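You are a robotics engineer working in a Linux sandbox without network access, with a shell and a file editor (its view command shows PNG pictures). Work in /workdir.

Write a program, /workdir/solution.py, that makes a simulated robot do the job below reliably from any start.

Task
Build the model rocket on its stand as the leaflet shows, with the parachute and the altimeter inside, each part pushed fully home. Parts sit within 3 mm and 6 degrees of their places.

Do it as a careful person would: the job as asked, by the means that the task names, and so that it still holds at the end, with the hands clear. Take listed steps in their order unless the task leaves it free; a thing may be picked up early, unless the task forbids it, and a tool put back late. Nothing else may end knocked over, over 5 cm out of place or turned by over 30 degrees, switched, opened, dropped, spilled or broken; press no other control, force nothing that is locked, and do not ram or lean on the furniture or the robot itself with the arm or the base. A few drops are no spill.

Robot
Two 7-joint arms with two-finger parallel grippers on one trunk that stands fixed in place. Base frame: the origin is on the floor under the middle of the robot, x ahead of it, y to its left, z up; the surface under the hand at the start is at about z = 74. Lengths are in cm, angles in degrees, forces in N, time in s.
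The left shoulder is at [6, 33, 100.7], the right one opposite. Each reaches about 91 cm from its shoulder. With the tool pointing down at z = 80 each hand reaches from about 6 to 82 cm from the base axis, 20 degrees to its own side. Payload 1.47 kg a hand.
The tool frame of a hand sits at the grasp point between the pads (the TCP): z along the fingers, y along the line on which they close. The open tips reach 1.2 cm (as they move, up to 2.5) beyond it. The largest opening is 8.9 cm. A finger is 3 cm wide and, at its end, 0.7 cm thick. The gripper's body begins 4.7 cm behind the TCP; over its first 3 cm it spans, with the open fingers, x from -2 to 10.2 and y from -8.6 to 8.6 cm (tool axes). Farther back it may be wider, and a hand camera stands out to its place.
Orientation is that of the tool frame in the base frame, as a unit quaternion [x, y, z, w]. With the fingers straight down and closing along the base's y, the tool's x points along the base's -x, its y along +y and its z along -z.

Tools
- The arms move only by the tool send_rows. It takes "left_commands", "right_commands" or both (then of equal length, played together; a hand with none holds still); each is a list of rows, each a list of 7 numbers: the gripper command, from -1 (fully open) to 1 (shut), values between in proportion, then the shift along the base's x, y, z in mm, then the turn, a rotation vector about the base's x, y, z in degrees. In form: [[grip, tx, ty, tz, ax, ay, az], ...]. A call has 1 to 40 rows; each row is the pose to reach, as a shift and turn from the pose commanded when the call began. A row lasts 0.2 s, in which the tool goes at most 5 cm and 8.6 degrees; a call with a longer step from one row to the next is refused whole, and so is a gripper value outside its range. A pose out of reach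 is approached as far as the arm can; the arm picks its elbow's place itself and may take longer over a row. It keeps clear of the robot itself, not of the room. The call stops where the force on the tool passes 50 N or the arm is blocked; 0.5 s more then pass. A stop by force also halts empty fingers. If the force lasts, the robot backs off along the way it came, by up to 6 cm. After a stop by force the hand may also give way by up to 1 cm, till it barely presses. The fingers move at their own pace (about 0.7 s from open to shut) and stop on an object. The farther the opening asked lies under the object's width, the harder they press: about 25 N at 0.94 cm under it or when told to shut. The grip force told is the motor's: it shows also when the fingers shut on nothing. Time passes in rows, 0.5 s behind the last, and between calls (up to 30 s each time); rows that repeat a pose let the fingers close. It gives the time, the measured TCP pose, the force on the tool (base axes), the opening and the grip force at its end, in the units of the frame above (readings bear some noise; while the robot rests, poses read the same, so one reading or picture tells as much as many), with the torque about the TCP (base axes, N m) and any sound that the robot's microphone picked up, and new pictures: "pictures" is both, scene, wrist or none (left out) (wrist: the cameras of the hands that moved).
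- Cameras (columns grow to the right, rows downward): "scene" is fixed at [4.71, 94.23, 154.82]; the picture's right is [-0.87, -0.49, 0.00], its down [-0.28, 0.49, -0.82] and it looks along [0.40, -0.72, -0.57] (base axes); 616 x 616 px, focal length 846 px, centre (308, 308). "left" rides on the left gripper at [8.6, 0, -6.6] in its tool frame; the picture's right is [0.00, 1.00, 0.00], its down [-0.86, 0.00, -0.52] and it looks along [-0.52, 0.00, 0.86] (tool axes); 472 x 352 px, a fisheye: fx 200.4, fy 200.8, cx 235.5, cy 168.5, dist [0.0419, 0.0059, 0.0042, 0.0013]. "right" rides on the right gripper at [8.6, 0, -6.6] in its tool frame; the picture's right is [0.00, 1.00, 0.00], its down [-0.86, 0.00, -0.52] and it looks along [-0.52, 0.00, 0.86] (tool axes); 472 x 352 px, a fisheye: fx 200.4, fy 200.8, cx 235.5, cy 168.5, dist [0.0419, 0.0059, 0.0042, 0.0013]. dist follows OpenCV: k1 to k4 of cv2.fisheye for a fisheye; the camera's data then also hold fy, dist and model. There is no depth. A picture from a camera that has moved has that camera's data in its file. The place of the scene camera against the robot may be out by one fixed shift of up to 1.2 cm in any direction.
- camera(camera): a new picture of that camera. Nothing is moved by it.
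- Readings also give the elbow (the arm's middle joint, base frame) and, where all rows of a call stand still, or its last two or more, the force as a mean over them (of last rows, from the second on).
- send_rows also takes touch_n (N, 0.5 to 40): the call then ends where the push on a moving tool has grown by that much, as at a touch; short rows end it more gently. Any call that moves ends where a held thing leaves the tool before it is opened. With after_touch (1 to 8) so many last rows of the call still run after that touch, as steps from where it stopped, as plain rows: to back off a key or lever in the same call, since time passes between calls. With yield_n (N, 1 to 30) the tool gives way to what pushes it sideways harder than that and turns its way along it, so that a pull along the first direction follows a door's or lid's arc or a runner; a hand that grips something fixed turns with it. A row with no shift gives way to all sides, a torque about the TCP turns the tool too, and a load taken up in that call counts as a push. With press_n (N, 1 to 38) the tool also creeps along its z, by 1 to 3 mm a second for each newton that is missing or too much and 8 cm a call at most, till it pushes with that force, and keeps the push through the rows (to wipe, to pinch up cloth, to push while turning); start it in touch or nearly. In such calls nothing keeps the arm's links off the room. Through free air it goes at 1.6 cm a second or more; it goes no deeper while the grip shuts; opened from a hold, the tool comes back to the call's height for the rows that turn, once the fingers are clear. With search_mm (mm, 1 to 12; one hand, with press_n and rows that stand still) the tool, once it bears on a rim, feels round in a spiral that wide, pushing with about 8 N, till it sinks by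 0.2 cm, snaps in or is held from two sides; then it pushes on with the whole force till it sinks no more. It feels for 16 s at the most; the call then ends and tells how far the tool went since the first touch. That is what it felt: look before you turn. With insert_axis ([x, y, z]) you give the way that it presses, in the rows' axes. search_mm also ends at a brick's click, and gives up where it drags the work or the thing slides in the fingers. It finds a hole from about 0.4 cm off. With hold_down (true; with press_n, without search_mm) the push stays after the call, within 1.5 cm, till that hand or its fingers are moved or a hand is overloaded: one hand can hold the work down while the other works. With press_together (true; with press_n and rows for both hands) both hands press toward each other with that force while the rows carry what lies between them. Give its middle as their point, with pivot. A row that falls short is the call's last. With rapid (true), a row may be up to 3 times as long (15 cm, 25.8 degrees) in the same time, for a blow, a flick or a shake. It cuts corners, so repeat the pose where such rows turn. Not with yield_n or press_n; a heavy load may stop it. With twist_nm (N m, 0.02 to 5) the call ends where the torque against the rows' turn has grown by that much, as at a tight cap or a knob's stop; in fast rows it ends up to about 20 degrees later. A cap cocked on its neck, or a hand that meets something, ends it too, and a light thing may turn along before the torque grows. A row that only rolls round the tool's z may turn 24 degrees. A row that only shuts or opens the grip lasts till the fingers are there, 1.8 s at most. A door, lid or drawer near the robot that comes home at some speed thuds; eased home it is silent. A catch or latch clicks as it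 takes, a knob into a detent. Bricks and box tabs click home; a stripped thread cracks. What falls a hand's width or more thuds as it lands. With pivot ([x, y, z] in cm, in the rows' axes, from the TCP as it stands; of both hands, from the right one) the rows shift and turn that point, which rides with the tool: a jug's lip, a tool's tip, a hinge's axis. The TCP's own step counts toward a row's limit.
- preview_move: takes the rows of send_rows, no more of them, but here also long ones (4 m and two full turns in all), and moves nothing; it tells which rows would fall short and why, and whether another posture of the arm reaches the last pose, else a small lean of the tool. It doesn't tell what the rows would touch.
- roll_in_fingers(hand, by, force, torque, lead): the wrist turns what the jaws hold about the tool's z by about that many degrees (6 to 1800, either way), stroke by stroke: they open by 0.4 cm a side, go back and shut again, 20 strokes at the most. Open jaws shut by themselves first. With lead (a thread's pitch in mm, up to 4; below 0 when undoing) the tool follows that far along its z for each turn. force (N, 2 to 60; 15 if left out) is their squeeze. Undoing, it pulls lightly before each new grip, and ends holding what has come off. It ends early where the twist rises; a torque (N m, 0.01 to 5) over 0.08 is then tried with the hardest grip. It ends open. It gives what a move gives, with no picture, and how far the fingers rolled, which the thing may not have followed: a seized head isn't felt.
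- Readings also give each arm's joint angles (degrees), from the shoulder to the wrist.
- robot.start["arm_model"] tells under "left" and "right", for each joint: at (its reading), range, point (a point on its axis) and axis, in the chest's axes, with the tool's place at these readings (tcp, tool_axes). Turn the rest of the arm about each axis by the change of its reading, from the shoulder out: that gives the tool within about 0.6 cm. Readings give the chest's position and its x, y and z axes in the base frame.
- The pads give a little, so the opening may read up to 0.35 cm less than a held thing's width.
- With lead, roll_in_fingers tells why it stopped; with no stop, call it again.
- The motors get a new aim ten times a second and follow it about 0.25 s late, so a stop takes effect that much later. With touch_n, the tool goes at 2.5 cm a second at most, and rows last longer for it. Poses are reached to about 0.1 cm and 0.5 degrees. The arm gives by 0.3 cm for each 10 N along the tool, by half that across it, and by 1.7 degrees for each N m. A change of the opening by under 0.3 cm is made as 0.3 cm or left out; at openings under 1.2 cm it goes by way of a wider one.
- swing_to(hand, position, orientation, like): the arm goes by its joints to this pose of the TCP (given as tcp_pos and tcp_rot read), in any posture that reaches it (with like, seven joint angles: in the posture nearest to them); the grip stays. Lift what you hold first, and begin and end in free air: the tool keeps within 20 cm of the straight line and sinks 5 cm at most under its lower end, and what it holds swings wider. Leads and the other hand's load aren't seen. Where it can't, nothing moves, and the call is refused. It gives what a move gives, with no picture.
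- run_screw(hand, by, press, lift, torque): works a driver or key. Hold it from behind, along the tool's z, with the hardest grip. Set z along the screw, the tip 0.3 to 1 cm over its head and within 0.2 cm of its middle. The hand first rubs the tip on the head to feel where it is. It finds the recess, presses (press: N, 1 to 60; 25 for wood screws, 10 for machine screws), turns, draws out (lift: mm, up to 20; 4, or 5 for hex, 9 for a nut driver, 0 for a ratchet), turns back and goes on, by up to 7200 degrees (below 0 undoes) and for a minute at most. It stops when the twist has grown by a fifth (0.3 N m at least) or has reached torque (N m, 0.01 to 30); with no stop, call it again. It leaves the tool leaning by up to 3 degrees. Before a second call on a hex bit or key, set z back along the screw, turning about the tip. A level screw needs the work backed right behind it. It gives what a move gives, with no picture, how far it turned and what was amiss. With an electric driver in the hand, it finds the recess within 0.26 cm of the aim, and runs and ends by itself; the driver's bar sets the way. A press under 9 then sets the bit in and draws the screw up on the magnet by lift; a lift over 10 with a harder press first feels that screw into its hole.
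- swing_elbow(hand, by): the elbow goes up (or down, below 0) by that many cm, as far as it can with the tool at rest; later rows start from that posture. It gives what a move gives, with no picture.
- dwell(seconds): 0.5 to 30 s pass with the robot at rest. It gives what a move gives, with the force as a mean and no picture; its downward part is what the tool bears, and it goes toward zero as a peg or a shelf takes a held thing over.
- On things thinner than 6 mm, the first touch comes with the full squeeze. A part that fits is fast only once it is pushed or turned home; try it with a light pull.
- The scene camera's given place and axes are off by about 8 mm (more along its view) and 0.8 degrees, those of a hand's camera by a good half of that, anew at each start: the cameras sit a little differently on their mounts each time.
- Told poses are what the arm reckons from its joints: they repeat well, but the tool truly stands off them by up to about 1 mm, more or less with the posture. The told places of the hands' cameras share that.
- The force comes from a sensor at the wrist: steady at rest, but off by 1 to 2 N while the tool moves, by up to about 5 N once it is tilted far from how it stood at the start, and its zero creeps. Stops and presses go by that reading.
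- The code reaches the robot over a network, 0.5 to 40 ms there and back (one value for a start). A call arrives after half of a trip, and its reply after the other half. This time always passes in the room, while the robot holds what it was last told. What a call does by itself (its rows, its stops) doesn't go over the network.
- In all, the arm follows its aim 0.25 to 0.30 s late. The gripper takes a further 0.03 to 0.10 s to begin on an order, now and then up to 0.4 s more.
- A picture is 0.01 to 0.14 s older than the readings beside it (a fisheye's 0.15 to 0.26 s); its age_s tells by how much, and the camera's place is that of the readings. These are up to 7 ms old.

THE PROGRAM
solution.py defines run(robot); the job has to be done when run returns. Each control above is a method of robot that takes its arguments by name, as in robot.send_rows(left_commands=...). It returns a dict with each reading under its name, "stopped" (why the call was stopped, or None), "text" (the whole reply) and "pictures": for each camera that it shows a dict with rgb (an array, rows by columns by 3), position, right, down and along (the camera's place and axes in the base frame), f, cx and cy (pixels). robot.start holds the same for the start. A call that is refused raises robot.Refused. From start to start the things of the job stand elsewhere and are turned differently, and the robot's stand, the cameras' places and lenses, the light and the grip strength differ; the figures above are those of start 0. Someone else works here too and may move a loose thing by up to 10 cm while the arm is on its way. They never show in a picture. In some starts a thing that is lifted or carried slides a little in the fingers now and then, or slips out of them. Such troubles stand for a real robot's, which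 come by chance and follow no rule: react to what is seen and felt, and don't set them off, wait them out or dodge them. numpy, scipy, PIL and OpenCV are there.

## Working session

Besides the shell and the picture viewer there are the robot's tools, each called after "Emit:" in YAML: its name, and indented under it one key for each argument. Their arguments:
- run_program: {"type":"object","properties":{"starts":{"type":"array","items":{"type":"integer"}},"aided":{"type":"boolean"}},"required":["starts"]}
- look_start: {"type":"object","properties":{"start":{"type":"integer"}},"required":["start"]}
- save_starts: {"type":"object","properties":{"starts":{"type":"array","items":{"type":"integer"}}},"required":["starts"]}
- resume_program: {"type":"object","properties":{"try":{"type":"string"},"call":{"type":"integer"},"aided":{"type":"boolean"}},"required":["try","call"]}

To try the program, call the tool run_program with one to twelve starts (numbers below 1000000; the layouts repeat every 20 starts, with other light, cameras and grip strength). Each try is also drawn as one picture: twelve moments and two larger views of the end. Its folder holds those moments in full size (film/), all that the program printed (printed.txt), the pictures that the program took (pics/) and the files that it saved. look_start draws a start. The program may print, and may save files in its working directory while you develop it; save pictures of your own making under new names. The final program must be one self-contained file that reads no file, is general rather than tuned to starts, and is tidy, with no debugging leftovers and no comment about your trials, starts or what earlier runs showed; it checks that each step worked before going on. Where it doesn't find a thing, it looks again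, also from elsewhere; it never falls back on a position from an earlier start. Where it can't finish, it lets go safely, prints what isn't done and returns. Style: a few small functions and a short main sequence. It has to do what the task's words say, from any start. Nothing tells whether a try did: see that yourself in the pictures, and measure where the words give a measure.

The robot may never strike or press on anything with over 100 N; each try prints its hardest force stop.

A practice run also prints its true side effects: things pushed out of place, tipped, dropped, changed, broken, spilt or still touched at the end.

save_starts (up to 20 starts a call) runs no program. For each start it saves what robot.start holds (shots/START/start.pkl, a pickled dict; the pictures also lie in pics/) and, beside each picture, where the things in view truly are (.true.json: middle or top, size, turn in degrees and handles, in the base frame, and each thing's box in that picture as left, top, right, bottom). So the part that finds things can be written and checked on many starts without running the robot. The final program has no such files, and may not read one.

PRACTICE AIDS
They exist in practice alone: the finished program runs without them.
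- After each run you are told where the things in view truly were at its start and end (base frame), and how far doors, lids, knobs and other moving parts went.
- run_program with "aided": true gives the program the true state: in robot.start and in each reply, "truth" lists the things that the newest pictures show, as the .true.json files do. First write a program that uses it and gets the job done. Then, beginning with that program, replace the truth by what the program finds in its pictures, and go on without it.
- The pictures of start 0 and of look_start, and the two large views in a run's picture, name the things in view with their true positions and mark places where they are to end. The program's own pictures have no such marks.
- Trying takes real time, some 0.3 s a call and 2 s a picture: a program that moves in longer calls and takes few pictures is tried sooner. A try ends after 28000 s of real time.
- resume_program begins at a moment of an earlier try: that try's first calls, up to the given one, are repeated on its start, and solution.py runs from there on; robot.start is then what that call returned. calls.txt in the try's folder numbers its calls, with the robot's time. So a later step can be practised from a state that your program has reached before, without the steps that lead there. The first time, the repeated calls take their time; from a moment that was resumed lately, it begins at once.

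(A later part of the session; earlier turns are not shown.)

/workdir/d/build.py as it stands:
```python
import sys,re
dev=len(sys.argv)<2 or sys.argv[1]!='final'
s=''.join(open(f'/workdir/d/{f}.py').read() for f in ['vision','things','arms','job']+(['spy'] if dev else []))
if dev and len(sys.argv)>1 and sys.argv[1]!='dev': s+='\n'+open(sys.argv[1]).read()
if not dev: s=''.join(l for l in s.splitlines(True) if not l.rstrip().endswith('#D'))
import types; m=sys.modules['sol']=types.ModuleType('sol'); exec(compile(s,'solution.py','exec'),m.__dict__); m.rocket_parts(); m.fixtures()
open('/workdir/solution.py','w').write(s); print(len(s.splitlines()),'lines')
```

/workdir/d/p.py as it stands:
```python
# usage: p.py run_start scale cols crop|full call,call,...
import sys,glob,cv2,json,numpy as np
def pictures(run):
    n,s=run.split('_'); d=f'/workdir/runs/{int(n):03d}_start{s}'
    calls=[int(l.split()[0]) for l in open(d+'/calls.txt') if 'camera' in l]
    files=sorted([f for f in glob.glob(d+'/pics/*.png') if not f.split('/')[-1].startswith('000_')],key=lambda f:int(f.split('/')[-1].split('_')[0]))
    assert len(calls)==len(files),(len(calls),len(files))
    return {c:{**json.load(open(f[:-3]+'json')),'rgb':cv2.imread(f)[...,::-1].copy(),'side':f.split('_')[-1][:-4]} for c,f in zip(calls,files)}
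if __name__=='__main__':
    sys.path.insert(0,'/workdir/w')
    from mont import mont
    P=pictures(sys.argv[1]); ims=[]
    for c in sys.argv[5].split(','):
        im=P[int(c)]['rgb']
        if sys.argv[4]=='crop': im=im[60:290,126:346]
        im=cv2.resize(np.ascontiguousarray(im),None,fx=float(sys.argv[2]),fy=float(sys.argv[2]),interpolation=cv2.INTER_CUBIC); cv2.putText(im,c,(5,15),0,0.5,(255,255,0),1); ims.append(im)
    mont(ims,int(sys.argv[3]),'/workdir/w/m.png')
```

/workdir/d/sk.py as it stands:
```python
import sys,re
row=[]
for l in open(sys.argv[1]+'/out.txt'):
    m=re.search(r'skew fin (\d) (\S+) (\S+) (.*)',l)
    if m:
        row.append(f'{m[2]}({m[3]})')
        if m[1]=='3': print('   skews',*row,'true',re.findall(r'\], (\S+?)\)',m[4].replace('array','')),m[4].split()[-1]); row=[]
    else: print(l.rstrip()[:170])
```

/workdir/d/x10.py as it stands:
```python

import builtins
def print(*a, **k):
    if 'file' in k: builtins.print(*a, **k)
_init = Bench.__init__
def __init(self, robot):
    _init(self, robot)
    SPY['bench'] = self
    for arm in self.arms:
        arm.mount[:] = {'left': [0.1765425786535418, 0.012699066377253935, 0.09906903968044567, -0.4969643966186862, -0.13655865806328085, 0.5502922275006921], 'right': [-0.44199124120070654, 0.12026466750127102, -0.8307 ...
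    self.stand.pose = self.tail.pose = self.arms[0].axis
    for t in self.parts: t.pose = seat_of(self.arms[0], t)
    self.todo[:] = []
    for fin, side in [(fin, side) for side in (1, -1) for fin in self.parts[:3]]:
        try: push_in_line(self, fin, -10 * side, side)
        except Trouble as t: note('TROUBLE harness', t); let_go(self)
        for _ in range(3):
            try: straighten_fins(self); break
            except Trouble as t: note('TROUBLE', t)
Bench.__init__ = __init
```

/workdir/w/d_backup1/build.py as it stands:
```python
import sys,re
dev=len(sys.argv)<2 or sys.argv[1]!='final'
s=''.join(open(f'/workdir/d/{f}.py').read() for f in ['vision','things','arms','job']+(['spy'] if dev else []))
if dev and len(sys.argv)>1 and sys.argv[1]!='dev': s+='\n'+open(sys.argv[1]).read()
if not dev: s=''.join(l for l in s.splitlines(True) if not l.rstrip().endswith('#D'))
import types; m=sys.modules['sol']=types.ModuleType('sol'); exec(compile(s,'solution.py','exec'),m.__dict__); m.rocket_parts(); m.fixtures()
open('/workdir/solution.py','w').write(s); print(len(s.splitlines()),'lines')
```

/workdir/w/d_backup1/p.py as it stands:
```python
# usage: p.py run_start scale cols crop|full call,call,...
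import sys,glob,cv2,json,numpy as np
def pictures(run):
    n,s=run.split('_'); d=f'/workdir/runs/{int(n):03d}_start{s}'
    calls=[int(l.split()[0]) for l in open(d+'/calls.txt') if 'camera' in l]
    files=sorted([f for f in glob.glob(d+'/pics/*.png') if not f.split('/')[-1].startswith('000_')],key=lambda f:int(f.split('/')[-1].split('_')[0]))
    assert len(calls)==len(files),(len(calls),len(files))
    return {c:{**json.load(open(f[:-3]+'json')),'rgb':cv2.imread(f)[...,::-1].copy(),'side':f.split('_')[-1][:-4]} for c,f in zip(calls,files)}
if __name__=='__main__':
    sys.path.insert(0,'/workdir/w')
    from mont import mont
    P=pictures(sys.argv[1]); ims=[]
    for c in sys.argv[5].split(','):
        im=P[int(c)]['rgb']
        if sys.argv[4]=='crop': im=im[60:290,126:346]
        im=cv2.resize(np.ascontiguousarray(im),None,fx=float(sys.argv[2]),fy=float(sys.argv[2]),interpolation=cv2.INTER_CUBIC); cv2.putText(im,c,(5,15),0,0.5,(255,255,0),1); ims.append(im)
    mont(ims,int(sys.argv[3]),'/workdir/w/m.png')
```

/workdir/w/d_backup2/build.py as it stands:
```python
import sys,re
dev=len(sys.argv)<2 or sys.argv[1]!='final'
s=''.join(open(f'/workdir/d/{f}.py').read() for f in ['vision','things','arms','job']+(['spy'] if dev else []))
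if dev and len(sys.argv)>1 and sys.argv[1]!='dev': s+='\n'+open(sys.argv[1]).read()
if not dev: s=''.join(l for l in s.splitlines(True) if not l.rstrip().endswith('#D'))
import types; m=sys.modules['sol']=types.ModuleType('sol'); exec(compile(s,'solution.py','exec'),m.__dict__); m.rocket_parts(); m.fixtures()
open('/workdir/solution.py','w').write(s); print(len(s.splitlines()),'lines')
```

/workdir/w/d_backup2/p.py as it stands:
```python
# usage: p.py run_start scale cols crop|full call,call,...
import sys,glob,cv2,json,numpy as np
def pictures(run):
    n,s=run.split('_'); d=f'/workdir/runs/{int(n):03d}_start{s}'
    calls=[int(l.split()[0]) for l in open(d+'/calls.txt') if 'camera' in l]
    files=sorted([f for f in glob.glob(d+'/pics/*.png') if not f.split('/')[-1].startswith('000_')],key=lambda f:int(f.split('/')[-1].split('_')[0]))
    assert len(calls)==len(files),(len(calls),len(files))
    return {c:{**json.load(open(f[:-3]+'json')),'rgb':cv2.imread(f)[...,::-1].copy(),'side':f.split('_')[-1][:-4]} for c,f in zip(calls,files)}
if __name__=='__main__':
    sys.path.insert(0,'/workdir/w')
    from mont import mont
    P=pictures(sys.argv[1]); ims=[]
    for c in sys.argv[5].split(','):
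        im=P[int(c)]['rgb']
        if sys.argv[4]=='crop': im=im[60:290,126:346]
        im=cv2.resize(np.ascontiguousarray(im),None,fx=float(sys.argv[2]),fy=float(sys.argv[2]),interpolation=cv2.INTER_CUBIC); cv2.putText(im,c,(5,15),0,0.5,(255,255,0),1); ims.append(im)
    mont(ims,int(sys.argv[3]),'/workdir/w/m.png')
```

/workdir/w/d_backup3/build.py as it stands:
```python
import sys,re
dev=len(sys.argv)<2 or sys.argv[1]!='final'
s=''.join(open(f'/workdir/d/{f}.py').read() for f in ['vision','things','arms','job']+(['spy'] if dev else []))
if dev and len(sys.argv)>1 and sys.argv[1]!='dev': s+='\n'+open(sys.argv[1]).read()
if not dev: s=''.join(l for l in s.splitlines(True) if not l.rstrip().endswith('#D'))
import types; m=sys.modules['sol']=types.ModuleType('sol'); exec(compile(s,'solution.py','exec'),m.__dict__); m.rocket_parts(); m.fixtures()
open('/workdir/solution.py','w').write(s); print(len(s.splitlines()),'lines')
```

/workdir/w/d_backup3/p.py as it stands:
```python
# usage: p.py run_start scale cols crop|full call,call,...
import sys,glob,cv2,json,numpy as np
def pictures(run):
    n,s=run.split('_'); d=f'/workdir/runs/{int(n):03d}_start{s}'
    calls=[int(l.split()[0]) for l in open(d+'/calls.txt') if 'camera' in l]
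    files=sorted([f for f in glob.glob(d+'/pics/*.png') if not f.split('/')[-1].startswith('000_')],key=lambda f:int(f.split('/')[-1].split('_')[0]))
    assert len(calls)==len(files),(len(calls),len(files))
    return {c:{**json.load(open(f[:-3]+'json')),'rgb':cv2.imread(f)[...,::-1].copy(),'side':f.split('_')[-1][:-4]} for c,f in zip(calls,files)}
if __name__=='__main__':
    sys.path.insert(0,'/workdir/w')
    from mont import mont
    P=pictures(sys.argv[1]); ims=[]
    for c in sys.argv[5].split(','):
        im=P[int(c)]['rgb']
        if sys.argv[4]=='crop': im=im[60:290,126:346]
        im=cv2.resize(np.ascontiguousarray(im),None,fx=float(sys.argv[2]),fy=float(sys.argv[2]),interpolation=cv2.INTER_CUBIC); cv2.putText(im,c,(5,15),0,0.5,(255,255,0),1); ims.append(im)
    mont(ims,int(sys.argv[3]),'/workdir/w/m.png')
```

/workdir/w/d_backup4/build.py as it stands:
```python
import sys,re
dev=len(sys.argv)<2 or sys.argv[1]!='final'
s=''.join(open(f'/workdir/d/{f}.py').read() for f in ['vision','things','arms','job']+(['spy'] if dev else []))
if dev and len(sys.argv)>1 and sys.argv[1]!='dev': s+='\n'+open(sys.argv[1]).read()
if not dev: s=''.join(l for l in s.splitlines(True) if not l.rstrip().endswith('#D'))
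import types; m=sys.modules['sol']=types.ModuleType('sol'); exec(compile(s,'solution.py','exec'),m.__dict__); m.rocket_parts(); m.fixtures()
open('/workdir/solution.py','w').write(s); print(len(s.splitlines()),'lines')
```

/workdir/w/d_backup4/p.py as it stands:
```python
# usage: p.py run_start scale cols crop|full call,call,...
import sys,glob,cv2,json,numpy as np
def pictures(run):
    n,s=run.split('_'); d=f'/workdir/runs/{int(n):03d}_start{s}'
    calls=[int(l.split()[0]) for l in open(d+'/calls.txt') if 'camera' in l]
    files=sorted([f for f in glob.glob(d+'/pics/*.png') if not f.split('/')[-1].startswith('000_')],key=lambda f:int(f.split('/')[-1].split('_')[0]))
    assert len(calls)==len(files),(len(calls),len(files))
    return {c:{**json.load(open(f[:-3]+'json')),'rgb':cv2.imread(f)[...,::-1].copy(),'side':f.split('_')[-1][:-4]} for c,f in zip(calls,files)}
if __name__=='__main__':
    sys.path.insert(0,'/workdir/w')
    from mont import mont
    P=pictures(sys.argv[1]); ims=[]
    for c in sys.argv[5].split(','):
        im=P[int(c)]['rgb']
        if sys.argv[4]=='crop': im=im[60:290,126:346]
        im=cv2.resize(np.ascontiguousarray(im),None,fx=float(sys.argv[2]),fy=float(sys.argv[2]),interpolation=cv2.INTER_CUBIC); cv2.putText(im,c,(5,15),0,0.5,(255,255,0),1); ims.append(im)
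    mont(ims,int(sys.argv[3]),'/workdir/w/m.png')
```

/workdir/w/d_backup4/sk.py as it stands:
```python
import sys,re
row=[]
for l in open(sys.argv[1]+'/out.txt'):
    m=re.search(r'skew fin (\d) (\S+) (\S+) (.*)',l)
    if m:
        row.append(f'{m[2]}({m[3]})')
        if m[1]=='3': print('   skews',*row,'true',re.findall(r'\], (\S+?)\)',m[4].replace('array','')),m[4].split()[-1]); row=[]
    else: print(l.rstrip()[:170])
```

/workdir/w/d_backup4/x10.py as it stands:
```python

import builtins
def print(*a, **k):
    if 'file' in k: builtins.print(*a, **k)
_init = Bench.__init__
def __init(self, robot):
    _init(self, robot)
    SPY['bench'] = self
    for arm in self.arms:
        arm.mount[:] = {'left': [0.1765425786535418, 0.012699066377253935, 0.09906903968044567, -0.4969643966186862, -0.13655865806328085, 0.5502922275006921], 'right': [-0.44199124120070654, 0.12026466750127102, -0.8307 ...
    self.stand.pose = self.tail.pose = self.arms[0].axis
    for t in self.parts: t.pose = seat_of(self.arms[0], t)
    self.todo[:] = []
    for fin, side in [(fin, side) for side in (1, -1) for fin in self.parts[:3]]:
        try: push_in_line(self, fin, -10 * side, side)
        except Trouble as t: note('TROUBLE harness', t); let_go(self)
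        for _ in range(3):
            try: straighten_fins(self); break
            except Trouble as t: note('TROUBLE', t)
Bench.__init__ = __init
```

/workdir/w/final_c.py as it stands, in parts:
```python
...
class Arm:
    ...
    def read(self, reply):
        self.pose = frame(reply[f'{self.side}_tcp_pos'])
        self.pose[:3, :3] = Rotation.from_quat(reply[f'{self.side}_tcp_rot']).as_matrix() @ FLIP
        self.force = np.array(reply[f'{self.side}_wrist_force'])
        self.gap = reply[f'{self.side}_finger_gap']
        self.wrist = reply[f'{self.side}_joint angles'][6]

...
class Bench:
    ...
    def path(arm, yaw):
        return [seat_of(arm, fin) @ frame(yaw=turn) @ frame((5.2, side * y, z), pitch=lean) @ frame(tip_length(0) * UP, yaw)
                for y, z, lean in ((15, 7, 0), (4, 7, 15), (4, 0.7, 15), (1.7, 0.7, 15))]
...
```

```bash
cd /workdir && python3 d/sk.py runs/050_start214 | head -70; python3 d/mk10.py 40_210 47.8 -11 1 && python3 d/build.py d/x10.py
```

```text
   5  -1   847 pushed fin 1 1 left 80.00 [-0.7 -0.8  0.5] [ 0.12 -0.05  0.18  0.07 -0.01 -0.01]
   skews -9.79(0.85) -0.20(0.80) -1.62(0.62) true ['-121.0', '119.0', '-9.0'] [-1.0]
  26   2   887 pushed fin 1 -1.00 right 88.38 [0.2 0.3 0.3] [-0.08 -0.03  0.22 -0.01 -0.01  0.01]
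  29   2   893 TROUBLE the fin 1 was askew
   skews -3.39(0.82) -0.28(0.69) -1.49(0.74) true ['-121.0', '119.0', '-1.0'] [-1.0]
  47   5   927 pushed fin 2 1 left -160.00 [-0.2 -0.3  0.7] [ 0.18 -0.08  0.02 -0.04  0.1  -0.05]
   skews -2.74(0.81) -9.34(0.78) -1.43(0.79) true ['-121.0', '111.0', '-1.0'] [-1.0]
  65   8   961 pushed fin 2 -1.00 left -152.74 [ 0.4 -0.2  0.7] [ 0.03  0.1  -0.02  0.04  0.07 -0.03]
  68   8   967 TROUBLE the fin 2 was askew
   skews -2.38(0.83) -1.83(0.88) -1.42(0.75) true ['-121.0', '118.0', '-1.0'] [-1.0]
  85  11   998 pushed fin 3 1 right -40.00 [0.4 0.1 0. ] [-0.17  0.04 -0.06  0.04  0.02 -0.09]
   skews -2.97(0.66) -2.01(0.80) -9.23(0.75) true ['-129.0', '118.0', '-1.0'] [-1.0]
 105  14  1035 pushed fin 3 -1.00 left 147.03 [-0.5 -0.3 -0.4] [ 0.19  0.13  0.1   0.05 -0.02  0.03]
 108  14  1041 TROUBLE the fin 3 was askew
   skews -2.95(0.85) -1.63(0.82) -4.03(0.59) true ['-124.0', '118.0', '-1.0'] [-1.0]
 126  17  1076 pushed fin 1 -1 right 100.00 [0.2 0.2 0.2] [-0.1  -0.06 -0.22 -0.01  0.13  0.04]
   skews 9.73(0.82) 0.55(0.67) -1.12(0.79) true ['-121.0', '120.0', '9.0'] [0.0]
 146  20  1112 pushed fin 1 1.00 left 90.55 [-0.7 -1.   1. ] [0. 0. 0. 0. 0. 0.]
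 149  20  1118 TROUBLE the fin 1 was askew
   skews 1.70(0.77) 0.48(0.84) -1.49(0.69) true ['-121.0', '120.0', '1.0'] [0.0]
 164  23  1146 pushed fin 2 -1 left -140.00 [-0.2 -0.5  0.2] [-0.11  0.09  0.1   0.04  0.08 -0.05]
   skews 2.13(0.76) 10.55(0.72) -0.77(0.77) true ['-121.0', '130.0', '1.0'] [1.0]
 182  26  1177 pushed fin 2 1.00 left -147.87 [ 0.  -0.6  0.9] [-0.05  0.03 -0.02 -0.02  0.    0.11]
 185  26  1183 TROUBLE the fin 2 was askew
   skews 2.30(0.74) 2.10(0.78) -0.78(0.75) true ['-121.0', '121.0', '1.0'] [1.0]
 200  29  1207 pushed fin 3 -1 left 160.00 [-0.2 -0.5 -0.2] [ 0.02  0.01 -0.1  -0.01  0.07 -0.04]
   skews 1.66(0.76) 1.26(0.74) 9.43(0.79) true ['-111.0', '121.0', '1.0'] [1.0]
 221  32  1246 pushed fin 3 1.00 right 151.66 [0.8 0.4 0.1] [-0.12  0.24 -0.14 -0.01  0.04  0.06]
 224  32  1252 TROUBLE the fin 3 was askew
   skews 0.55(0.80) 2.00(0.62) 2.41(0.74) true ['-118.0', '121.0', '1.0'] [1.0]
   skews 0.99(0.85) 1.56(0.56) 2.28(0.77) true ['-118.0', '121.0', '1.0'] [1.0]
 245  38  1278 END []
right 0.9142091152815014 [ 47.68 -10.95  74.  ]
left 0.9125109361329834 [ 47.81 -10.95  74.  ]
1281 lines
```

Emit:
resume_program:
  try: "040_start210"
  call: 489
  aided: true

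```text
start 210: the program ran to its end; ended at 1214 s after 241 calls; force stops 0; side effects: none; picture: runs/051_start210/film.png
truly, at the start (base frame, cm): rocket fin middle [38.5, 0.6, 77.3], turned 2.0 degrees; rocket fin middle [38.6, -3.9, 77.3], turned 2.0 degrees; rocket fin middle [38.8, -8.4, 77.3], turned 2.0 degrees; white body tube middle [53.3, -1.0, 78.5], turned -84.0 degrees; packed parachute middle [53.1, -20.6, 76.4], turned 26.0 degrees; blue coupler middle [46.1, -26.4, 75.7], turned -115.0 degrees; rocket altimeter middle [55.2, -10.3, 75.7], turned 171.0 degrees; clear payload tube middle [39.9, -33.9, 76.8], turned -121.0 degrees; red nose cone middle [30.8, 19.6, 77.8], turned 46.0 degrees; rocket tail middle [48.1, -11.0, 79.0], turned -90.0 degrees; fin holder middle [38.5, -3.9, 74.9], turned -88.0 degrees; rocket leaflet middle [79.0, -19.8, 87.3], turned -78.0 degrees; folded teal t-shirt middle [43.8, 39.8, 77.1], turned -89.0 degrees
truly, at the end (base frame, cm): rocket fin middle [45.4, -15.2, 78.2], turned -120.0 degrees; rocket fin middle [45.3, -6.8, 78.2], turned 120.0 degrees; rocket fin middle [52.6, -10.8, 78.2], turned 1.0 degrees; white body tube middle [47.8, -11.0, 85.3], turned -90.0 degrees; blue coupler middle [47.8, -11.1, 90.3], turned -83.0 degrees; rocket altimeter middle [47.7, -11.1, 92.7], turned -158.0 degrees; clear payload tube middle [47.8, -11.1, 93.8], turned -92.0 degrees; red nose cone middle [47.7, -11.1, 99.2], turned 0.0 degrees; folded teal t-shirt middle [43.8, 39.8, 77.1], turned -89.0 degrees; folded teal t-shirt middle [44.1, 40.2, 75.0], turned -91.0 degrees
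```

```bash
cd /workdir && python3 d/sk.py runs/051_start210 | head -70
```

```text
   5  -1   791 pushed fin 1 1 right -100.00 [-0.1  0.   0. ] [-0.15 -0.21 -0.1   0.04  0.03  0.02]
   skews -10.07(0.76) -0.80(0.73) -2.33(0.73) true ['-121.0', '119.0', '-9.0'] [-1.0]
  23   2   824 pushed fin 1 -1.00 right 87.67 [-0.1  0.1  0.1] [-0.19 -0.08  0.06  0.06 -0.05  0.04]
  26   2   829 TROUBLE the fin 1 was askew
   skews -1.68(0.76) -0.40(0.75) -2.08(0.75) true ['-121.0', '119.0', '0.0'] [-1.0]
  44   5   864 pushed fin 2 1 left -160.00 [-1.  -0.1 -0.7] [-0.14  0.    0.1   0.02 -0.02  0.06]
   skews -4.78(0.69) -9.40(0.78) -3.53(0.72) true ['-122.0', '109.0', '-2.0'] [-2.0]
  62   8   897 pushed fin 2 -1.00 left -154.78 [-0.8 -0.1 -0.6] [-0.08  0.05 -0.14 -0.08  0.05 -0.03]
  65   8   903 TROUBLE the fin 2 was askew
   skews -3.75(0.69) -3.60(0.85) -3.16(0.70) true ['-122.0', '116.0', '-2.0'] [-2.0]
  82  11   934 pushed fin 3 1 right -40.00 [-0.4  1.1  0. ] [-0.1   0.2  -0.06  0.02 -0.03 -0.05]
   skews -3.56(0.81) -4.42(0.87) -11.75(0.76) true ['-131.0', '116.0', '-2.0'] [-2.0]
 102  14   970 pushed fin 3 -1.00 right -34.42 [-0.7  1.   0.2] [-0.15 -0.08 -0.14 -0.01  0.02 -0.01]
 105  14   976 TROUBLE the fin 3 was askew
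   skews -4.17(0.83) -4.34(0.89) -6.32(0.68) true ['-125.0', '116.0', '-2.0'] [-2.0]
 121  17  1005 pushed fin 1 -1 right 100.00 [0.  0.3 0.2] [-0.11 -0.23 -0.02  0.   -0.07  0.01]
   skews 11.72(0.74) 1.54(0.71) 1.04(0.80) true ['-119.0', '121.0', '11.0'] [2.0]
 139  20  1039 pushed fin 1 1.00 right 91.54 [-0.1  0.3  0.1] [ 0.04 -0.07 -0.22 -0.05 -0.01 -0.03]
 142  20  1045 TROUBLE the fin 1 was askew
   skews 2.20(0.83) 1.98(0.60) 0.86(0.80) true ['-119.0', '121.0', '0.0'] [2.0]
 160  23  1078 pushed fin 2 -1 left -140.00 [-0.8 -0.4 -0.4] [-0.12 -0.07  0.22 -0.    0.06 -0.06]
   skews 1.45(0.70) 11.28(0.71) 0.86(0.72) true ['-119.0', '129.0', '0.0'] [2.0]
 178  26  1114 pushed fin 2 1.00 left -148.55 [-1.  -0.4 -0.5] [-0.1  -0.04  0.1   0.08 -0.04 -0.01]
 181  26  1120 TROUBLE the fin 2 was askew
   skews 1.90(0.67) 1.73(0.72) 1.18(0.72) true ['-119.0', '119.0', '1.0'] [2.0]
 199  29  1152 pushed fin 3 -1 right 160.00 [-0.9  0.9  0.1] [ 0.07 -0.24  0.06 -0.03 -0.04  0.08]
   skews 2.37(0.77) 0.44(0.71) 8.08(0.76) true ['-112.0', '119.0', '1.0'] [2.0]
 217  32  1183 pushed fin 3 1.00 right 152.37 [-0.6  0.9  0.2] [ 0.01 -0.06 -0.06 -0.06  0.    0.01]
 220  32  1189 TROUBLE the fin 3 was askew
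   skews 2.33(0.79) 0.99(0.67) 0.52(0.78) true ['-120.0', '120.0', '1.0'] [2.0]
   skews 2.64(0.75) 1.02(0.65) 0.44(0.80) true ['-120.0', '120.0', '1.0'] [2.0]
 241  38  1214 END []
```

```bash
cd /workdir && python3 d/build.py final && grep -n "#D\|note(\|SPY\|truth\|open(\|traceback\|enough" solution.py; awk 'length>140' solution.py | wc -l; cp solution.py w/final_c.py; cp -r d w/d_backup4
python3 - <<'E'
import glob,re,os,collections
tot=0; H=collections.Counter()
for d in sorted(glob.glob('/workdir/runs/0*_start*')):
    p=d+'/printed.txt'
    if not os.path.exists(p): continue
    o=open(d+'/out.txt').read() if os.path.exists(d+'/out.txt') else ''
    if 'DROP' in o: continue
    t=open(p).read()
    sl=re.findall(r'the (.*?) slipped',t)
    if 'The rocket is built' in t or 'Not fitted' in t: tot+=1
    if sl: print(d.split('/')[-1],sl,t.strip().split('\n')[-1][:40],'NOTFOUND' if 'not found' in t else '')
    H.update(sl)
print(tot,H)
E
```

```text
1138 lines
0
015_start0 ['fin 2'] Not done: the fin 2 slipped out of the f 
016_start7 ['fin 3'] Not done: the fin 3 slipped out of the f 
017_start8 ['fin 1'] Not done: the fin 1 slipped out of the f 
022_start7 ['fin 2'] The rocket is built. 
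024_start8 ['fin 1', 'fin 2', 'fin 3'] The rocket is built. 
026_start10 ['fin 3'] Not fitted: fin 3, body tube, parachute, 
029_start34 ['fin 2', 'coupler'] The rocket is built. 
029_start36 ['body tube'] The rocket is built. 
029_start37 ['nose cone'] The rocket is built. 
029_start39 ['coupler', 'coupler', 'coupler'] The rocket is built. 
031_start103 ['fin 1'] The rocket is built. 
031_start107 ['altimeter'] The rocket is built. 
031_start108 ['coupler'] Not fitted: altimeter, clear tube, nose  
040_start206 ['fin 2'] The rocket is built. 
040_start211 ['fin 2'] Trouble: the fin 2 does not go in 
040_start217 ['altimeter'] The rocket is built. 
041_start208 ['nose cone', 'nose cone'] The rocket is built. 
041_start218 ['fin 2', 'fin 2', 'fin 2', 'nose cone'] The rocket is built. 
046_start300 ['coupler'] The rocket is built. 
046_start303 ['parachute'] Not fitted: parachute, coupler, altimete NOTFOUND
046_start307 ['altimeter', 'clear tube'] The rocket is built. 
59 Counter({'fin 2': 9, 'coupler': 6, 'nose cone': 4, 'fin 3': 3, 'fin 1': 3, 'altimeter': 3, 'body tube': 1, 'parachute': 1, 'clear tube': 1})
```

```bash
cd /workdir && sed -n '/^def seated/,$p' solution.py
```

```text
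def seated(bench, thing):
    """Looks from above and from the side whether the thing sits in its place."""
    arm = min(bench.arms, key=lambda arm: apart(arm.pose[:3, 3], bench.tail.pose[:3, 3]))
    thing.pose, axis = seat_of(arm, thing), arm.axis[:2, 3]
    above = frame((*axis, bench.safe_height(arm, thing.pose)), yaw_of(arm.pose) - 50 * arm.sign * np.sign(arm.wrist))
    views = [bench.look(arm, above @ frame((ahead, 0, 0))) for ahead in (8.6, -3)]
    pose, share = fit(views, thing.pieces, thing.pose, [X, Y, Z])
    off = (pose - thing.pose)[:3, 3]
    if share < 0.32 or apart(off, 0) > 0.6 or abs(off[2]) > (0.4 if thing.push else 1.2) or wrong_way_round(views, thing, pose):
        thing.pose = None
    return thing.pose is not None


def install(bench, thing):
    arm = pick(bench, thing)
    line_up = line_up_part if thing.round else line_up_fin
    if not any(push_home(arm, line_up(bench, arm)) for _ in range(2)):
        raise Trouble(f'the {thing.name} does not go in')
    if not thing.round:
        turn_back(bench, arm)
    release(arm)
    if not seated(bench, thing):
        raise Trouble(f'the {thing.name} does not sit in its place')
    bench.todo.remove(thing)


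def skew(bench, fin):
    """How far a fitted fin is turned from its direction, seen from above."""
    arm = min(bench.arms, key=lambda arm: apart(arm.pose[:3, 3], bench.tail.pose[:3, 3]))
    seat = seat_of(arm, fin)
    view = bench.look(arm, frame((*placed(seat, (8, 0, 0))[:2], bench.safe_height(arm, seat)), 160 * arm.sign) @ frame((6, 0, 0)))
    fits = [fit([view], fin.pieces, seat @ frame(yaw=yaw), [YAW], (4, 2)) for yaw in range(-15, 16, 5)]
    pose, share = max(fits, key=lambda result: result[1])
    if share < 0.3:
        raise Trouble(f'the {fin.name} is not seen in its place')
    return wrap(yaw_of(pose) - yaw_of(seat))


def push_in_line(bench, fin, turn, side):
    """Pushes the fin's tip from that side (1 or -1) till the fin has that turn, with the edge of the shut fingers."""
    def path(arm, yaw):
        return [seat_of(arm, fin) @ frame(yaw=turn) @ frame((5.2, side * y, z), pitch=lean) @ frame(tip_length(0) * UP, yaw)
                for y, z, lean in ((15, 7, 0), (4, 7, 15), (4, 0.7, 15), (1.7, 0.7, 15))]
    options = [(arm, path(arm, yaw)) for arm in bench.arms for yaw in (90, -90)]
    arm, (outside, above, beside, end) = min(options, key=lambda option: max(map(option[0].strain, option[1])))
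    arm.opening = 0
    bench.go(arm, outside)
    if arm.move(above, step=2) and arm.move(beside, step=1):
        arm.move(end, step=0.15, touch_n=6)
        arm.move(beside, step=1)
    arm.move(above)
    arm.move(outside, step=2)
    arm.opening = WIDEST


def straighten_fins(bench):
    """A knock can leave a fin askew in its slot: each must agree with the other two."""
    skews = [skew(bench, fin) for fin in bench.parts[:3]]
    usual = np.median(skews)
    for fin, angle in zip(bench.parts, skews):
        if abs(angle - usual) > 4:
            push_in_line(bench, fin, usual, np.sign(angle - usual))
            raise Trouble(f'the {fin.name} was askew')


def build(bench):
    """Fits the remaining parts in their order; those that stand where the fins go are set aside first."""
    for part in bench.todo:
        if part.round and not bench.todo[0].round and apart(part.centre(), bench.tail.centre()) < 11:
            put_down(bench, lift(bench, part))
    while bench.todo:
        install(bench, bench.todo[0])


def run(robot):
    bench, troubles, done = Bench(robot), Counter(), False
    while not done and max(troubles.values(), default=0) < 6 and sum(troubles.values()) < 24:
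        try:
            let_go(bench)
            if bench.todo:
                (take_stock if bench.arms[0].axis is not None else first_look)(bench)
                build(bench)
            straighten_fins(bench)
            done = True
        except (Trouble, robot.Refused) as trouble:
            print('Trouble:', trouble)
            troubles[str(trouble)] += 1
    with suppress(Trouble, robot.Refused):
        let_go(bench)
        bench.park()
    undone = [f'fitting the {thing.name}' for thing in bench.todo] + ['straightening the fins']
    print('The rocket is built.' if done else 'Not done: ' + ', '.join(undone))
```

Emit:
run_program:
  starts: [305,306,308,309,310,311]

```text
start 305: the program ran to its end; ended at 1310 s after 785 calls; force stops 0; side effects: none; picture: runs/052_start305/film.png
truly, at the start (base frame, cm): rocket fin middle [37.8, 19.9, 77.3], turned -24.0 degrees; rocket fin middle [36.0, 15.8, 77.3], turned -24.0 degrees; rocket fin middle [34.1, 11.7, 77.3], turned -24.0 degrees; white body tube middle [62.2, 2.9, 78.5], turned -92.0 degrees; packed parachute middle [46.0, -16.0, 76.4], turned 142.0 degrees; blue coupler middle [48.9, 11.0, 75.7], turned 131.0 degrees; rocket altimeter middle [42.7, -5.4, 75.7], turned -92.0 degrees; clear payload tube middle [35.3, -16.5, 76.8], turned -89.0 degrees; red nose cone middle [52.1, 18.4, 77.8], turned 26.0 degrees; rocket tail middle [48.1, -1.0, 79.0], turned -90.0 degrees; fin holder middle [35.9, 15.8, 74.9], turned -114.0 degrees; folded teal t-shirt middle [43.8, 49.8, 77.1], turned -89.0 degrees; rocket leaflet middle [78.2, -3.3, 87.3], turned -91.0 degrees; folded teal t-shirt middle [44.1, 50.2, 75.0], turned -91.0 degrees
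truly, at the end (base frame, cm): rocket fin middle [45.3, -5.2, 78.2], turned -121.0 degrees; rocket fin middle [45.5, 3.2, 78.2], turned 119.0 degrees; rocket fin middle [52.7, -1.1, 78.2], turned -1.0 degrees; white body tube middle [47.8, -1.0, 85.3], turned -130.0 degrees; blue coupler middle [47.8, -1.1, 90.3], turned 131.0 degrees; clear payload tube middle [47.8, -1.1, 93.8], turned -79.0 degrees; red nose cone middle [47.7, -1.1, 99.2], turned 34.0 degrees; folded teal t-shirt middle [43.8, 49.8, 77.1], turned -89.0 degrees; folded teal t-shirt middle [44.1, 50.2, 75.0], turned -91.0 degrees
Trouble: the fin 1 slipped out of the fingers
Trouble: the clear tube slipped out of the fingers
Trouble: the clear tube slipped out of the fingers
Trouble: the nose cone slipped out of the fingers
The rocket is built.

start 306: the program ran to its end; ended at 784 s after 500 calls; force stops 0; side effects: none; picture: runs/052_start306/film.png
truly, at the start (base frame, cm): rocket fin middle [37.7, 22.4, 77.3], turned 0.0 degrees; rocket fin middle [37.7, 17.9, 77.3], turned 0.0 degrees; rocket fin middle [37.7, 13.4, 77.3], turned 0.0 degrees; white body tube middle [45.9, -10.7, 78.5], turned -55.0 degrees; packed parachute middle [58.0, -2.4, 76.4], turned -27.0 degrees; blue coupler middle [61.5, -23.3, 75.7], turned 88.0 degrees; rocket altimeter middle [27.7, 20.4, 75.7], turned 138.0 degrees; clear payload tube middle [32.5, -13.3, 76.8], turned 37.0 degrees; red nose cone middle [39.3, 31.7, 77.8], turned 44.0 degrees; folded teal t-shirt middle [43.8, 49.8, 77.1], turned -89.0 degrees; rocket tail middle [48.1, -1.0, 79.0], turned -90.0 degrees; folded teal t-shirt middle [44.1, 50.2, 75.0], turned -91.0 degrees; fin holder middle [37.6, 17.9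, 74.9], turned -90.0 degrees
truly, at the end (base frame, cm): rocket fin middle [45.2, -5.2, 78.2], turned -121.0 degrees; rocket fin middle [45.4, 3.2, 78.2], turned 119.0 degrees; rocket fin middle [52.6, -1.2, 78.2], turned -1.0 degrees; white body tube middle [47.8, -1.1, 85.3], turned -51.0 degrees; blue coupler middle [47.7, -1.1, 90.3], turned 119.0 degrees; rocket altimeter middle [47.8, -1.1, 92.7], turned 108.0 degrees; clear payload tube middle [47.7, -1.1, 93.8], turned 57.0 degrees; red nose cone middle [47.7, -1.0, 99.2], turned 4.0 degrees; folded teal t-shirt middle [43.8, 49.8, 77.1], turned -89.0 degrees; folded teal t-shirt middle [44.1, 50.2, 75.0], turned -91.0 degrees
The rocket is built.

start 308: the program ran to its end; ended at 774 s after 489 calls; force stops 0; side effects: none; picture: runs/052_start308/film.png
truly, at the start (base frame, cm): rocket fin middle [31.8, 21.7, 77.3], turned -9.0 degrees; rocket fin middle [31.0, 17.3, 77.3], turned -9.0 degrees; rocket fin middle [30.3, 12.8, 77.3], turned -9.0 degrees; white body tube middle [25.8, -8.4, 78.5], turned -178.0 degrees; packed parachute middle [36.1, -32.5, 76.4], turned -166.0 degrees; blue coupler middle [41.4, -21.7, 75.7], turned 154.0 degrees; rocket altimeter middle [47.7, 6.5, 75.7], turned -92.0 degrees; clear payload tube middle [59.4, -15.4, 76.8], turned 24.0 degrees; red nose cone middle [61.0, 18.4, 77.8], turned 44.0 degrees; fin holder middle [30.9, 17.3, 74.9], turned -99.0 degrees; rocket tail middle [43.1, -1.0, 79.0], turned -90.0 degrees; folded teal t-shirt middle [38.8, 49.8, 77.1], turned -89.0 degrees; folded teal t-shirt middle [39.1, 50.2, 75.0], turned -91.0 degrees
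truly, at the end (base frame, cm): rocket fin middle [40.5, -5.2, 78.2], turned -119.0 degrees; rocket fin middle [40.3, 3.1, 78.2], turned 121.0 degrees; rocket fin middle [47.7, -0.9, 78.2], turned 1.0 degrees; white body tube middle [42.9, -1.0, 85.3], turned -151.0 degrees; blue coupler middle [42.9, -1.0, 90.3], turned 174.0 degrees; rocket altimeter middle [42.8, -1.0, 92.7], turned -176.0 degrees; clear payload tube middle [42.9, -1.0, 93.8], turned 35.0 degrees; red nose cone middle [42.9, -1.0, 99.2], turned 11.0 degrees; folded teal t-shirt middle [38.8, 49.8, 77.1], turned -89.0 degrees; folded teal t-shirt middle [39.1, 50.2, 75.0], turned -91.0 degrees
The rocket is built.

start 309: the program ran to its end; ended at 785 s after 485 calls; force stops 0; side effects: none; picture: runs/052_start309/film.png
truly, at the start (base frame, cm): rocket fin middle [37.8, 19.6, 77.3], turned 12.0 degrees; rocket fin middle [38.8, 15.2, 77.3], turned 12.0 degrees; rocket fin middle [39.7, 10.8, 77.3], turned 12.0 degrees; white body tube middle [33.1, -4.8, 78.5], turned 40.0 degrees; packed parachute middle [24.6, 1.7, 76.4], turned -36.0 degrees; blue coupler middle [43.1, -20.4, 75.7], turned 92.0 degrees; rocket altimeter middle [47.4, 28.9, 75.7], turned -16.0 degrees; clear payload tube middle [51.3, -19.3, 76.8], turned 50.0 degrees; red nose cone middle [52.3, 13.9, 77.8], turned -33.0 degrees; rocket tail middle [43.1, -1.0, 79.0], turned -90.0 degrees; fin holder middle [38.7, 15.2, 74.9], turned -78.0 degrees; folded teal t-shirt middle [38.8, 49.8, 77.1], turned -89.0 degrees; rocket leaflet middle [69.1, 7.7, 87.3], turned -86.0 degrees; folded teal t-shirt middle [39.1, 50.2, 75.0], turned -91.0 degrees
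truly, at the end (base frame, cm): rocket fin middle [40.4, -5.2, 78.2], turned -120.0 degrees; rocket fin middle [40.4, 3.1, 78.2], turned 120.0 degrees; rocket fin middle [47.7, -1.0, 78.2], turned 0.0 degrees; white body tube middle [42.9, -1.1, 85.3], turned 59.0 degrees; blue coupler middle [42.9, -1.1, 90.3], turned 118.0 degrees; rocket altimeter middle [42.8, -1.1, 92.7], turned -61.0 degrees; clear payload tube middle [42.8, -1.2, 93.8], turned 71.0 degrees; red nose cone middle [42.8, -1.2, 99.2], turned -22.0 degrees; folded teal t-shirt middle [38.8, 49.8, 77.1], turned -89.0 degrees; folded teal t-shirt middle [39.1, 50.2, 75.0], turned -91.0 degrees
The rocket is built.

start 310: the program ran to its end; ended at 1102 s after 609 calls; force stops 0; side effects: none; picture: runs/052_start310/film.png
truly, at the start (base frame, cm): rocket fin middle [38.5, 0.6, 77.3], turned 2.0 degrees; rocket fin middle [38.6, -3.9, 77.3], turned 2.0 degrees; rocket fin middle [38.8, -8.4, 77.3], turned 2.0 degrees; white body tube middle [53.3, -1.0, 78.5], turned -84.0 degrees; packed parachute middle [53.1, -20.6, 76.4], turned 26.0 degrees; blue coupler middle [46.1, -26.4, 75.7], turned -115.0 degrees; rocket altimeter middle [55.2, -10.3, 75.7], turned 171.0 degrees; clear payload tube middle [39.9, -33.9, 76.8], turned -121.0 degrees; red nose cone middle [30.8, 19.6, 77.8], turned 46.0 degrees; rocket tail middle [48.1, -11.0, 79.0], turned -90.0 degrees; fin holder middle [38.5, -3.9, 74.9], turned -88.0 degrees; folded teal t-shirt middle [43.8, 39.8, 77.1], turned -89.0 degrees; folded teal t-shirt middle [44.1, 40.2, 75.0], turned -91.0 degrees; rocket leaflet middle [79.0, -19.8, 87.3], turned -78.0 degrees
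truly, at the end (base frame, cm): rocket fin middle [36.8, 0.0, 77.3], turned 3.0 degrees; rocket fin middle [36.2, -1.8, 75.3], turned 32.0 degrees; rocket fin middle [52.6, -11.0, 78.2], turned -1.0 degrees; white body tube middle [53.3, -1.0, 78.5], turned -84.0 degrees; packed parachute middle [36.5, -20.8, 76.4], turned 32.0 degrees; blue coupler middle [46.1, -26.4, 75.7], turned -115.0 degrees; rocket altimeter middle [36.0, 10.1, 75.7], turned -143.0 degrees; clear payload tube middle [39.9, -33.9, 76.8], turned -121.0 degrees; red nose cone middle [30.8, 19.6, 77.8], turned 46.0 degrees; folded teal t-shirt middle [43.8, 39.8, 77.1], turned -89.0 degrees; folded teal t-shirt middle [44.1, 40.2, 75.0], turned -91.0 degrees
Trouble: the fin 2 slipped out of the fingers
Trouble: the fingers met something at the fin 2
Trouble: the fingers met something at the fin 2
Trouble: the fingers met something at the fin 2
Trouble: the fingers met something at the fin 2
Trouble: the fingers met something at the fin 2
Trouble: the fingers met something at the fin 2
Not done: fitting the fin 2, fitting the fin 3, fitting the body tube, fitting the parachute, fitting the coupler, fitting the altimeter, fitting the clear tube, fitting the nose cone, straightening the fins

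start 311: the program ran to its end; ended at 908 s after 555 calls; force stops 0; side effects: none; picture: runs/052_start311/film.png
truly, at the start (base frame, cm): rocket fin middle [36.5, 16.0, 77.3], turned 31.0 degrees; rocket fin middle [38.8, 12.1, 77.3], turned 31.0 degrees; rocket fin middle [41.1, 8.2, 77.3], turned 31.0 degrees; white body tube middle [67.0, 10.0, 78.5], turned 172.0 degrees; packed parachute middle [54.2, 8.7, 76.4], turned 103.0 degrees; blue coupler middle [57.3, -16.3, 75.7], turned -55.0 degrees; rocket altimeter middle [55.3, -4.9, 75.7], turned 132.0 degrees; clear payload tube middle [35.8, -28.5, 76.8], turned -108.0 degrees; red nose cone middle [50.9, 20.3, 77.8], turned 159.0 degrees; rocket tail middle [48.1, -6.0, 79.0], turned -90.0 degrees; fin holder middle [38.7, 12.1, 74.9], turned -59.0 degrees; folded teal t-shirt middle [43.8, 44.8, 77.1], turned -89.0 degrees; folded teal t-shirt middle [44.1, 45.2, 75.0], turned -91.0 degrees; rocket leaflet middle [82.0, -5.2, 87.3], turned -89.0 degrees
truly, at the end (base frame, cm): rocket fin middle [45.5, -10.2, 78.2], turned -119.0 degrees; rocket fin middle [45.2, -1.8, 78.2], turned 121.0 degrees; rocket fin middle [52.6, -5.8, 78.2], turned 1.0 degrees; white body tube middle [47.8, -5.9, 85.3], turned 150.0 degrees; blue coupler middle [47.7, -5.9, 90.3], turned -46.0 degrees; rocket altimeter middle [47.7, -5.9, 92.7], turned 141.0 degrees; clear payload tube middle [47.8, -5.9, 93.8], turned -63.0 degrees; red nose cone middle [47.7, -5.8, 99.2], turned 135.0 degrees; folded teal t-shirt middle [43.8, 44.8, 77.1], turned -89.0 degrees; folded teal t-shirt middle [44.1, 45.2, 75.0], turned -91.0 degrees
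Trouble: the clear tube is not where it was
The rocket is built.
```

```bash
cd /workdir && grep camera runs/052_start310/calls.txt | awk '{printf "%s ", $1}'; echo; python3 - <<'E'
import sys; sys.path.insert(0,'/workdir/d')
from p import pictures
import numpy as np
P=pictures('52_310')
for k in sorted(P)[28:]:
    p=P[k]
    if p['position'][2]<100: print(k,p['side'][0],np.round(p['position'],1),np.round(p['along'],2),end=' | ')
E
```

```text
7 10 14 19 22 26 31 34 37 40 43 46 49 54 57 60 63 66 69 72 77 80 83 86 92 95 109 112 126 134 167 170 176 186 189 194 197 201 206 209 213 218 221 224 227 232 235 238 241 248 257 260 265 268 272 277 280 284 289 292 295 298 303 306 309 312 319 328 331 336 339 343 348 351 355 360 363 366 369 374 377 380 383 390 399 402 407 410 414 419 422 426 431 434 437 440 445 448 451 454 461 470 473 478 481 485 490 493 497 502 505 508 511 516 519 522 525 532 541 544 549 552 556 561 564 568 573 576 579 582 587 590 593 596 603 
126 r [46.9 -7.9 90.9] [-0.52 -0.02 -0.86] | 134 r [ 47.7 -10.9  96.8] [-0.52  0.   -0.86] | 167 r [ 47.6 -10.8  94.2] [-0.34 -0.39 -0.86] | 170 r [55.1 -2.1 94.1] [-0.33 -0.39 -0.86] | 176 r [46.8 -3.4 91. ] [-0.51 -0.01 -0.86] | 186 r [ 47.6 -10.8  94.1] [-0.31 -0.42 -0.86] | 189 r [54.5 -1.6 94.1] [-0.31 -0.42 -0.86] | 248 r [36.5  6.2 87. ] [ 0.09 -0.55 -0.83] | 257 r [ 47.5 -10.9  94.2] [-0.19 -0.48 -0.86] | 260 r [52.  -0.2 94.1] [-0.19 -0.48 -0.86] | 303 r [27.6  4.2 93.9] [ 0.45 -0.26 -0.85] | 306 r [41.4  8.6 94. ] [-0.22 -0.47 -0.86] | 309 r [46.9 -4.6 93.9] [-0.49  0.18 -0.86] | 312 r [ 34.2 -11.4  94. ] [ 0.14  0.5  -0.86] | 319 l [43.9 -8.8 86.6] [-0.41  0.42 -0.81] | 328 l [ 48.  -10.8  94.1] [-0.51  0.09 -0.86] | 331 l [ 59.4 -12.9  94.1] [-0.51  0.09 -0.86] | 374 r [27.7  4.2 93.9] [ 0.45 -0.25 -0.86] | 377 r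 [41.3  8.6 93.9] [-0.21 -0.47 -0.86] | 380 r [47.  -4.7 93.9] [-0.49  0.18 -0.86] | 383 r [ 34.2 -11.3  94. ] [ 0.14  0.5  -0.86] | 390 r [35.   6.  87.9] [ 0.1  -0.47 -0.87] | 399 r [ 47.5 -10.9  94.1] [-0.17 -0.49 -0.86] | 402 r [51.4  0.1 94.1] [-0.17 -0.49 -0.86] | 445 r [27.4  4.  94. ] [ 0.45 -0.26 -0.86] | 448 r [41.2  8.4 93.9] [-0.22 -0.47 -0.85] | 451 r [46.7 -4.9 93.9] [-0.49  0.18 -0.85] | 454 r [ 33.8 -11.5  93.9] [ 0.14  0.5  -0.86] | 461 l [42.4 -6.1 89.1] [-0.27  0.13 -0.95] | 470 l [ 48. -11.  94.] [-0.51  0.09 -0.86] | 473 l [ 59.4 -12.8  94.1] [-0.51  0.08 -0.86] | 502 r [28.   1.1 94. ] [ 0.45 -0.26 -0.86] | 505 r [41.7  5.4 94. ] [-0.22 -0.47 -0.86] | 508 r [47.2 -7.9 93.9] [-0.48  0.18 -0.86] | 511 r [ 34.5 -14.5  93.9] [ 0.14  0.5  -0.85] | 516 r [27.   3.9 94. ] [ 0.45 -0.26 -0.85] | 519 r [40.8  8.1 94. ] [-0.22 -0.47 -0.86] | 522 r [46.3 -5.1 94. ] [-0.48  0.18 -0.86] | 525 r [ 33.5 -11.8  93.9] [ 0.14  0.5  -0.85] | 532 r [34.9  4.5 87.7] [ 0.12 -0.48 -0.87] | 541 r [ 47.6 -10.8  94.2] [-0.16 -0.49 -0.86] | 544 r [51.1  0.2 94.1] [-0.16 -0.49 -0.86] | 573 r [27.8  1.  93.9] [ 0.45 -0.26 -0.85] | 576 r [41.6  5.3 94. ] [-0.22 -0.47 -0.86] | 579 r [47. -8. 94.] [-0.48  0.18 -0.86] | 582 r [ 34.2 -14.7  94. ] [ 0.13  0.5  -0.85] | 587 r [26.9  3.8 93.9] [ 0.45 -0.26 -0.85] | 590 r [40.6  8.1 94. ] [-0.22 -0.47 -0.86] | 593 r [46.1 -5.3 94. ] [-0.48  0.18 -0.86] | 596 r [ 33.3 -11.9  93.9] [ 0.14  0.5  -0.85] | 603 r [34.7  4.4 87.7] [ 0.12 -0.48 -0.87] | 
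```

```bash
cd /workdir && python3 d/p.py 52_310 2 4 crop 176,232,235,238,241,248,319,390,461,532,593,603; sed -n 176,186p runs/052_start310/calls.txt | tr '\n' ';';  sed -n 241,257p runs/052_start310/calls.txt | tr '\n' ';'
```

```text
176 293.3 s camera;177 294.7 s send_rows;178 297.6 s send_rows;179 299.4 s send_rows;180 301.2 s send_rows;181 302.8 s send_rows;182 304.4 s send_rows;183 306.4 s send_rows;184 308.4 s send_rows;185 309.7 s send_rows;186 309.8 s camera;241 405.8 s camera;242 410.9 s send_rows;243 417.0 s swing_to;244 417.0 s preview_move;245 420.1 s send_rows;246 421.1 s send_rows;247 422.7 s send_rows;248 422.8 s camera;249 424.2 s send_rows;250 425.7 s send_rows;251 427.1 s send_rows;252 429.0 s send_rows;253 430.0 s send_rows;254 431.2 s send_rows;255 433.1 s send_rows;256 434.5 s send_rows;257 434.6 s camera;
```

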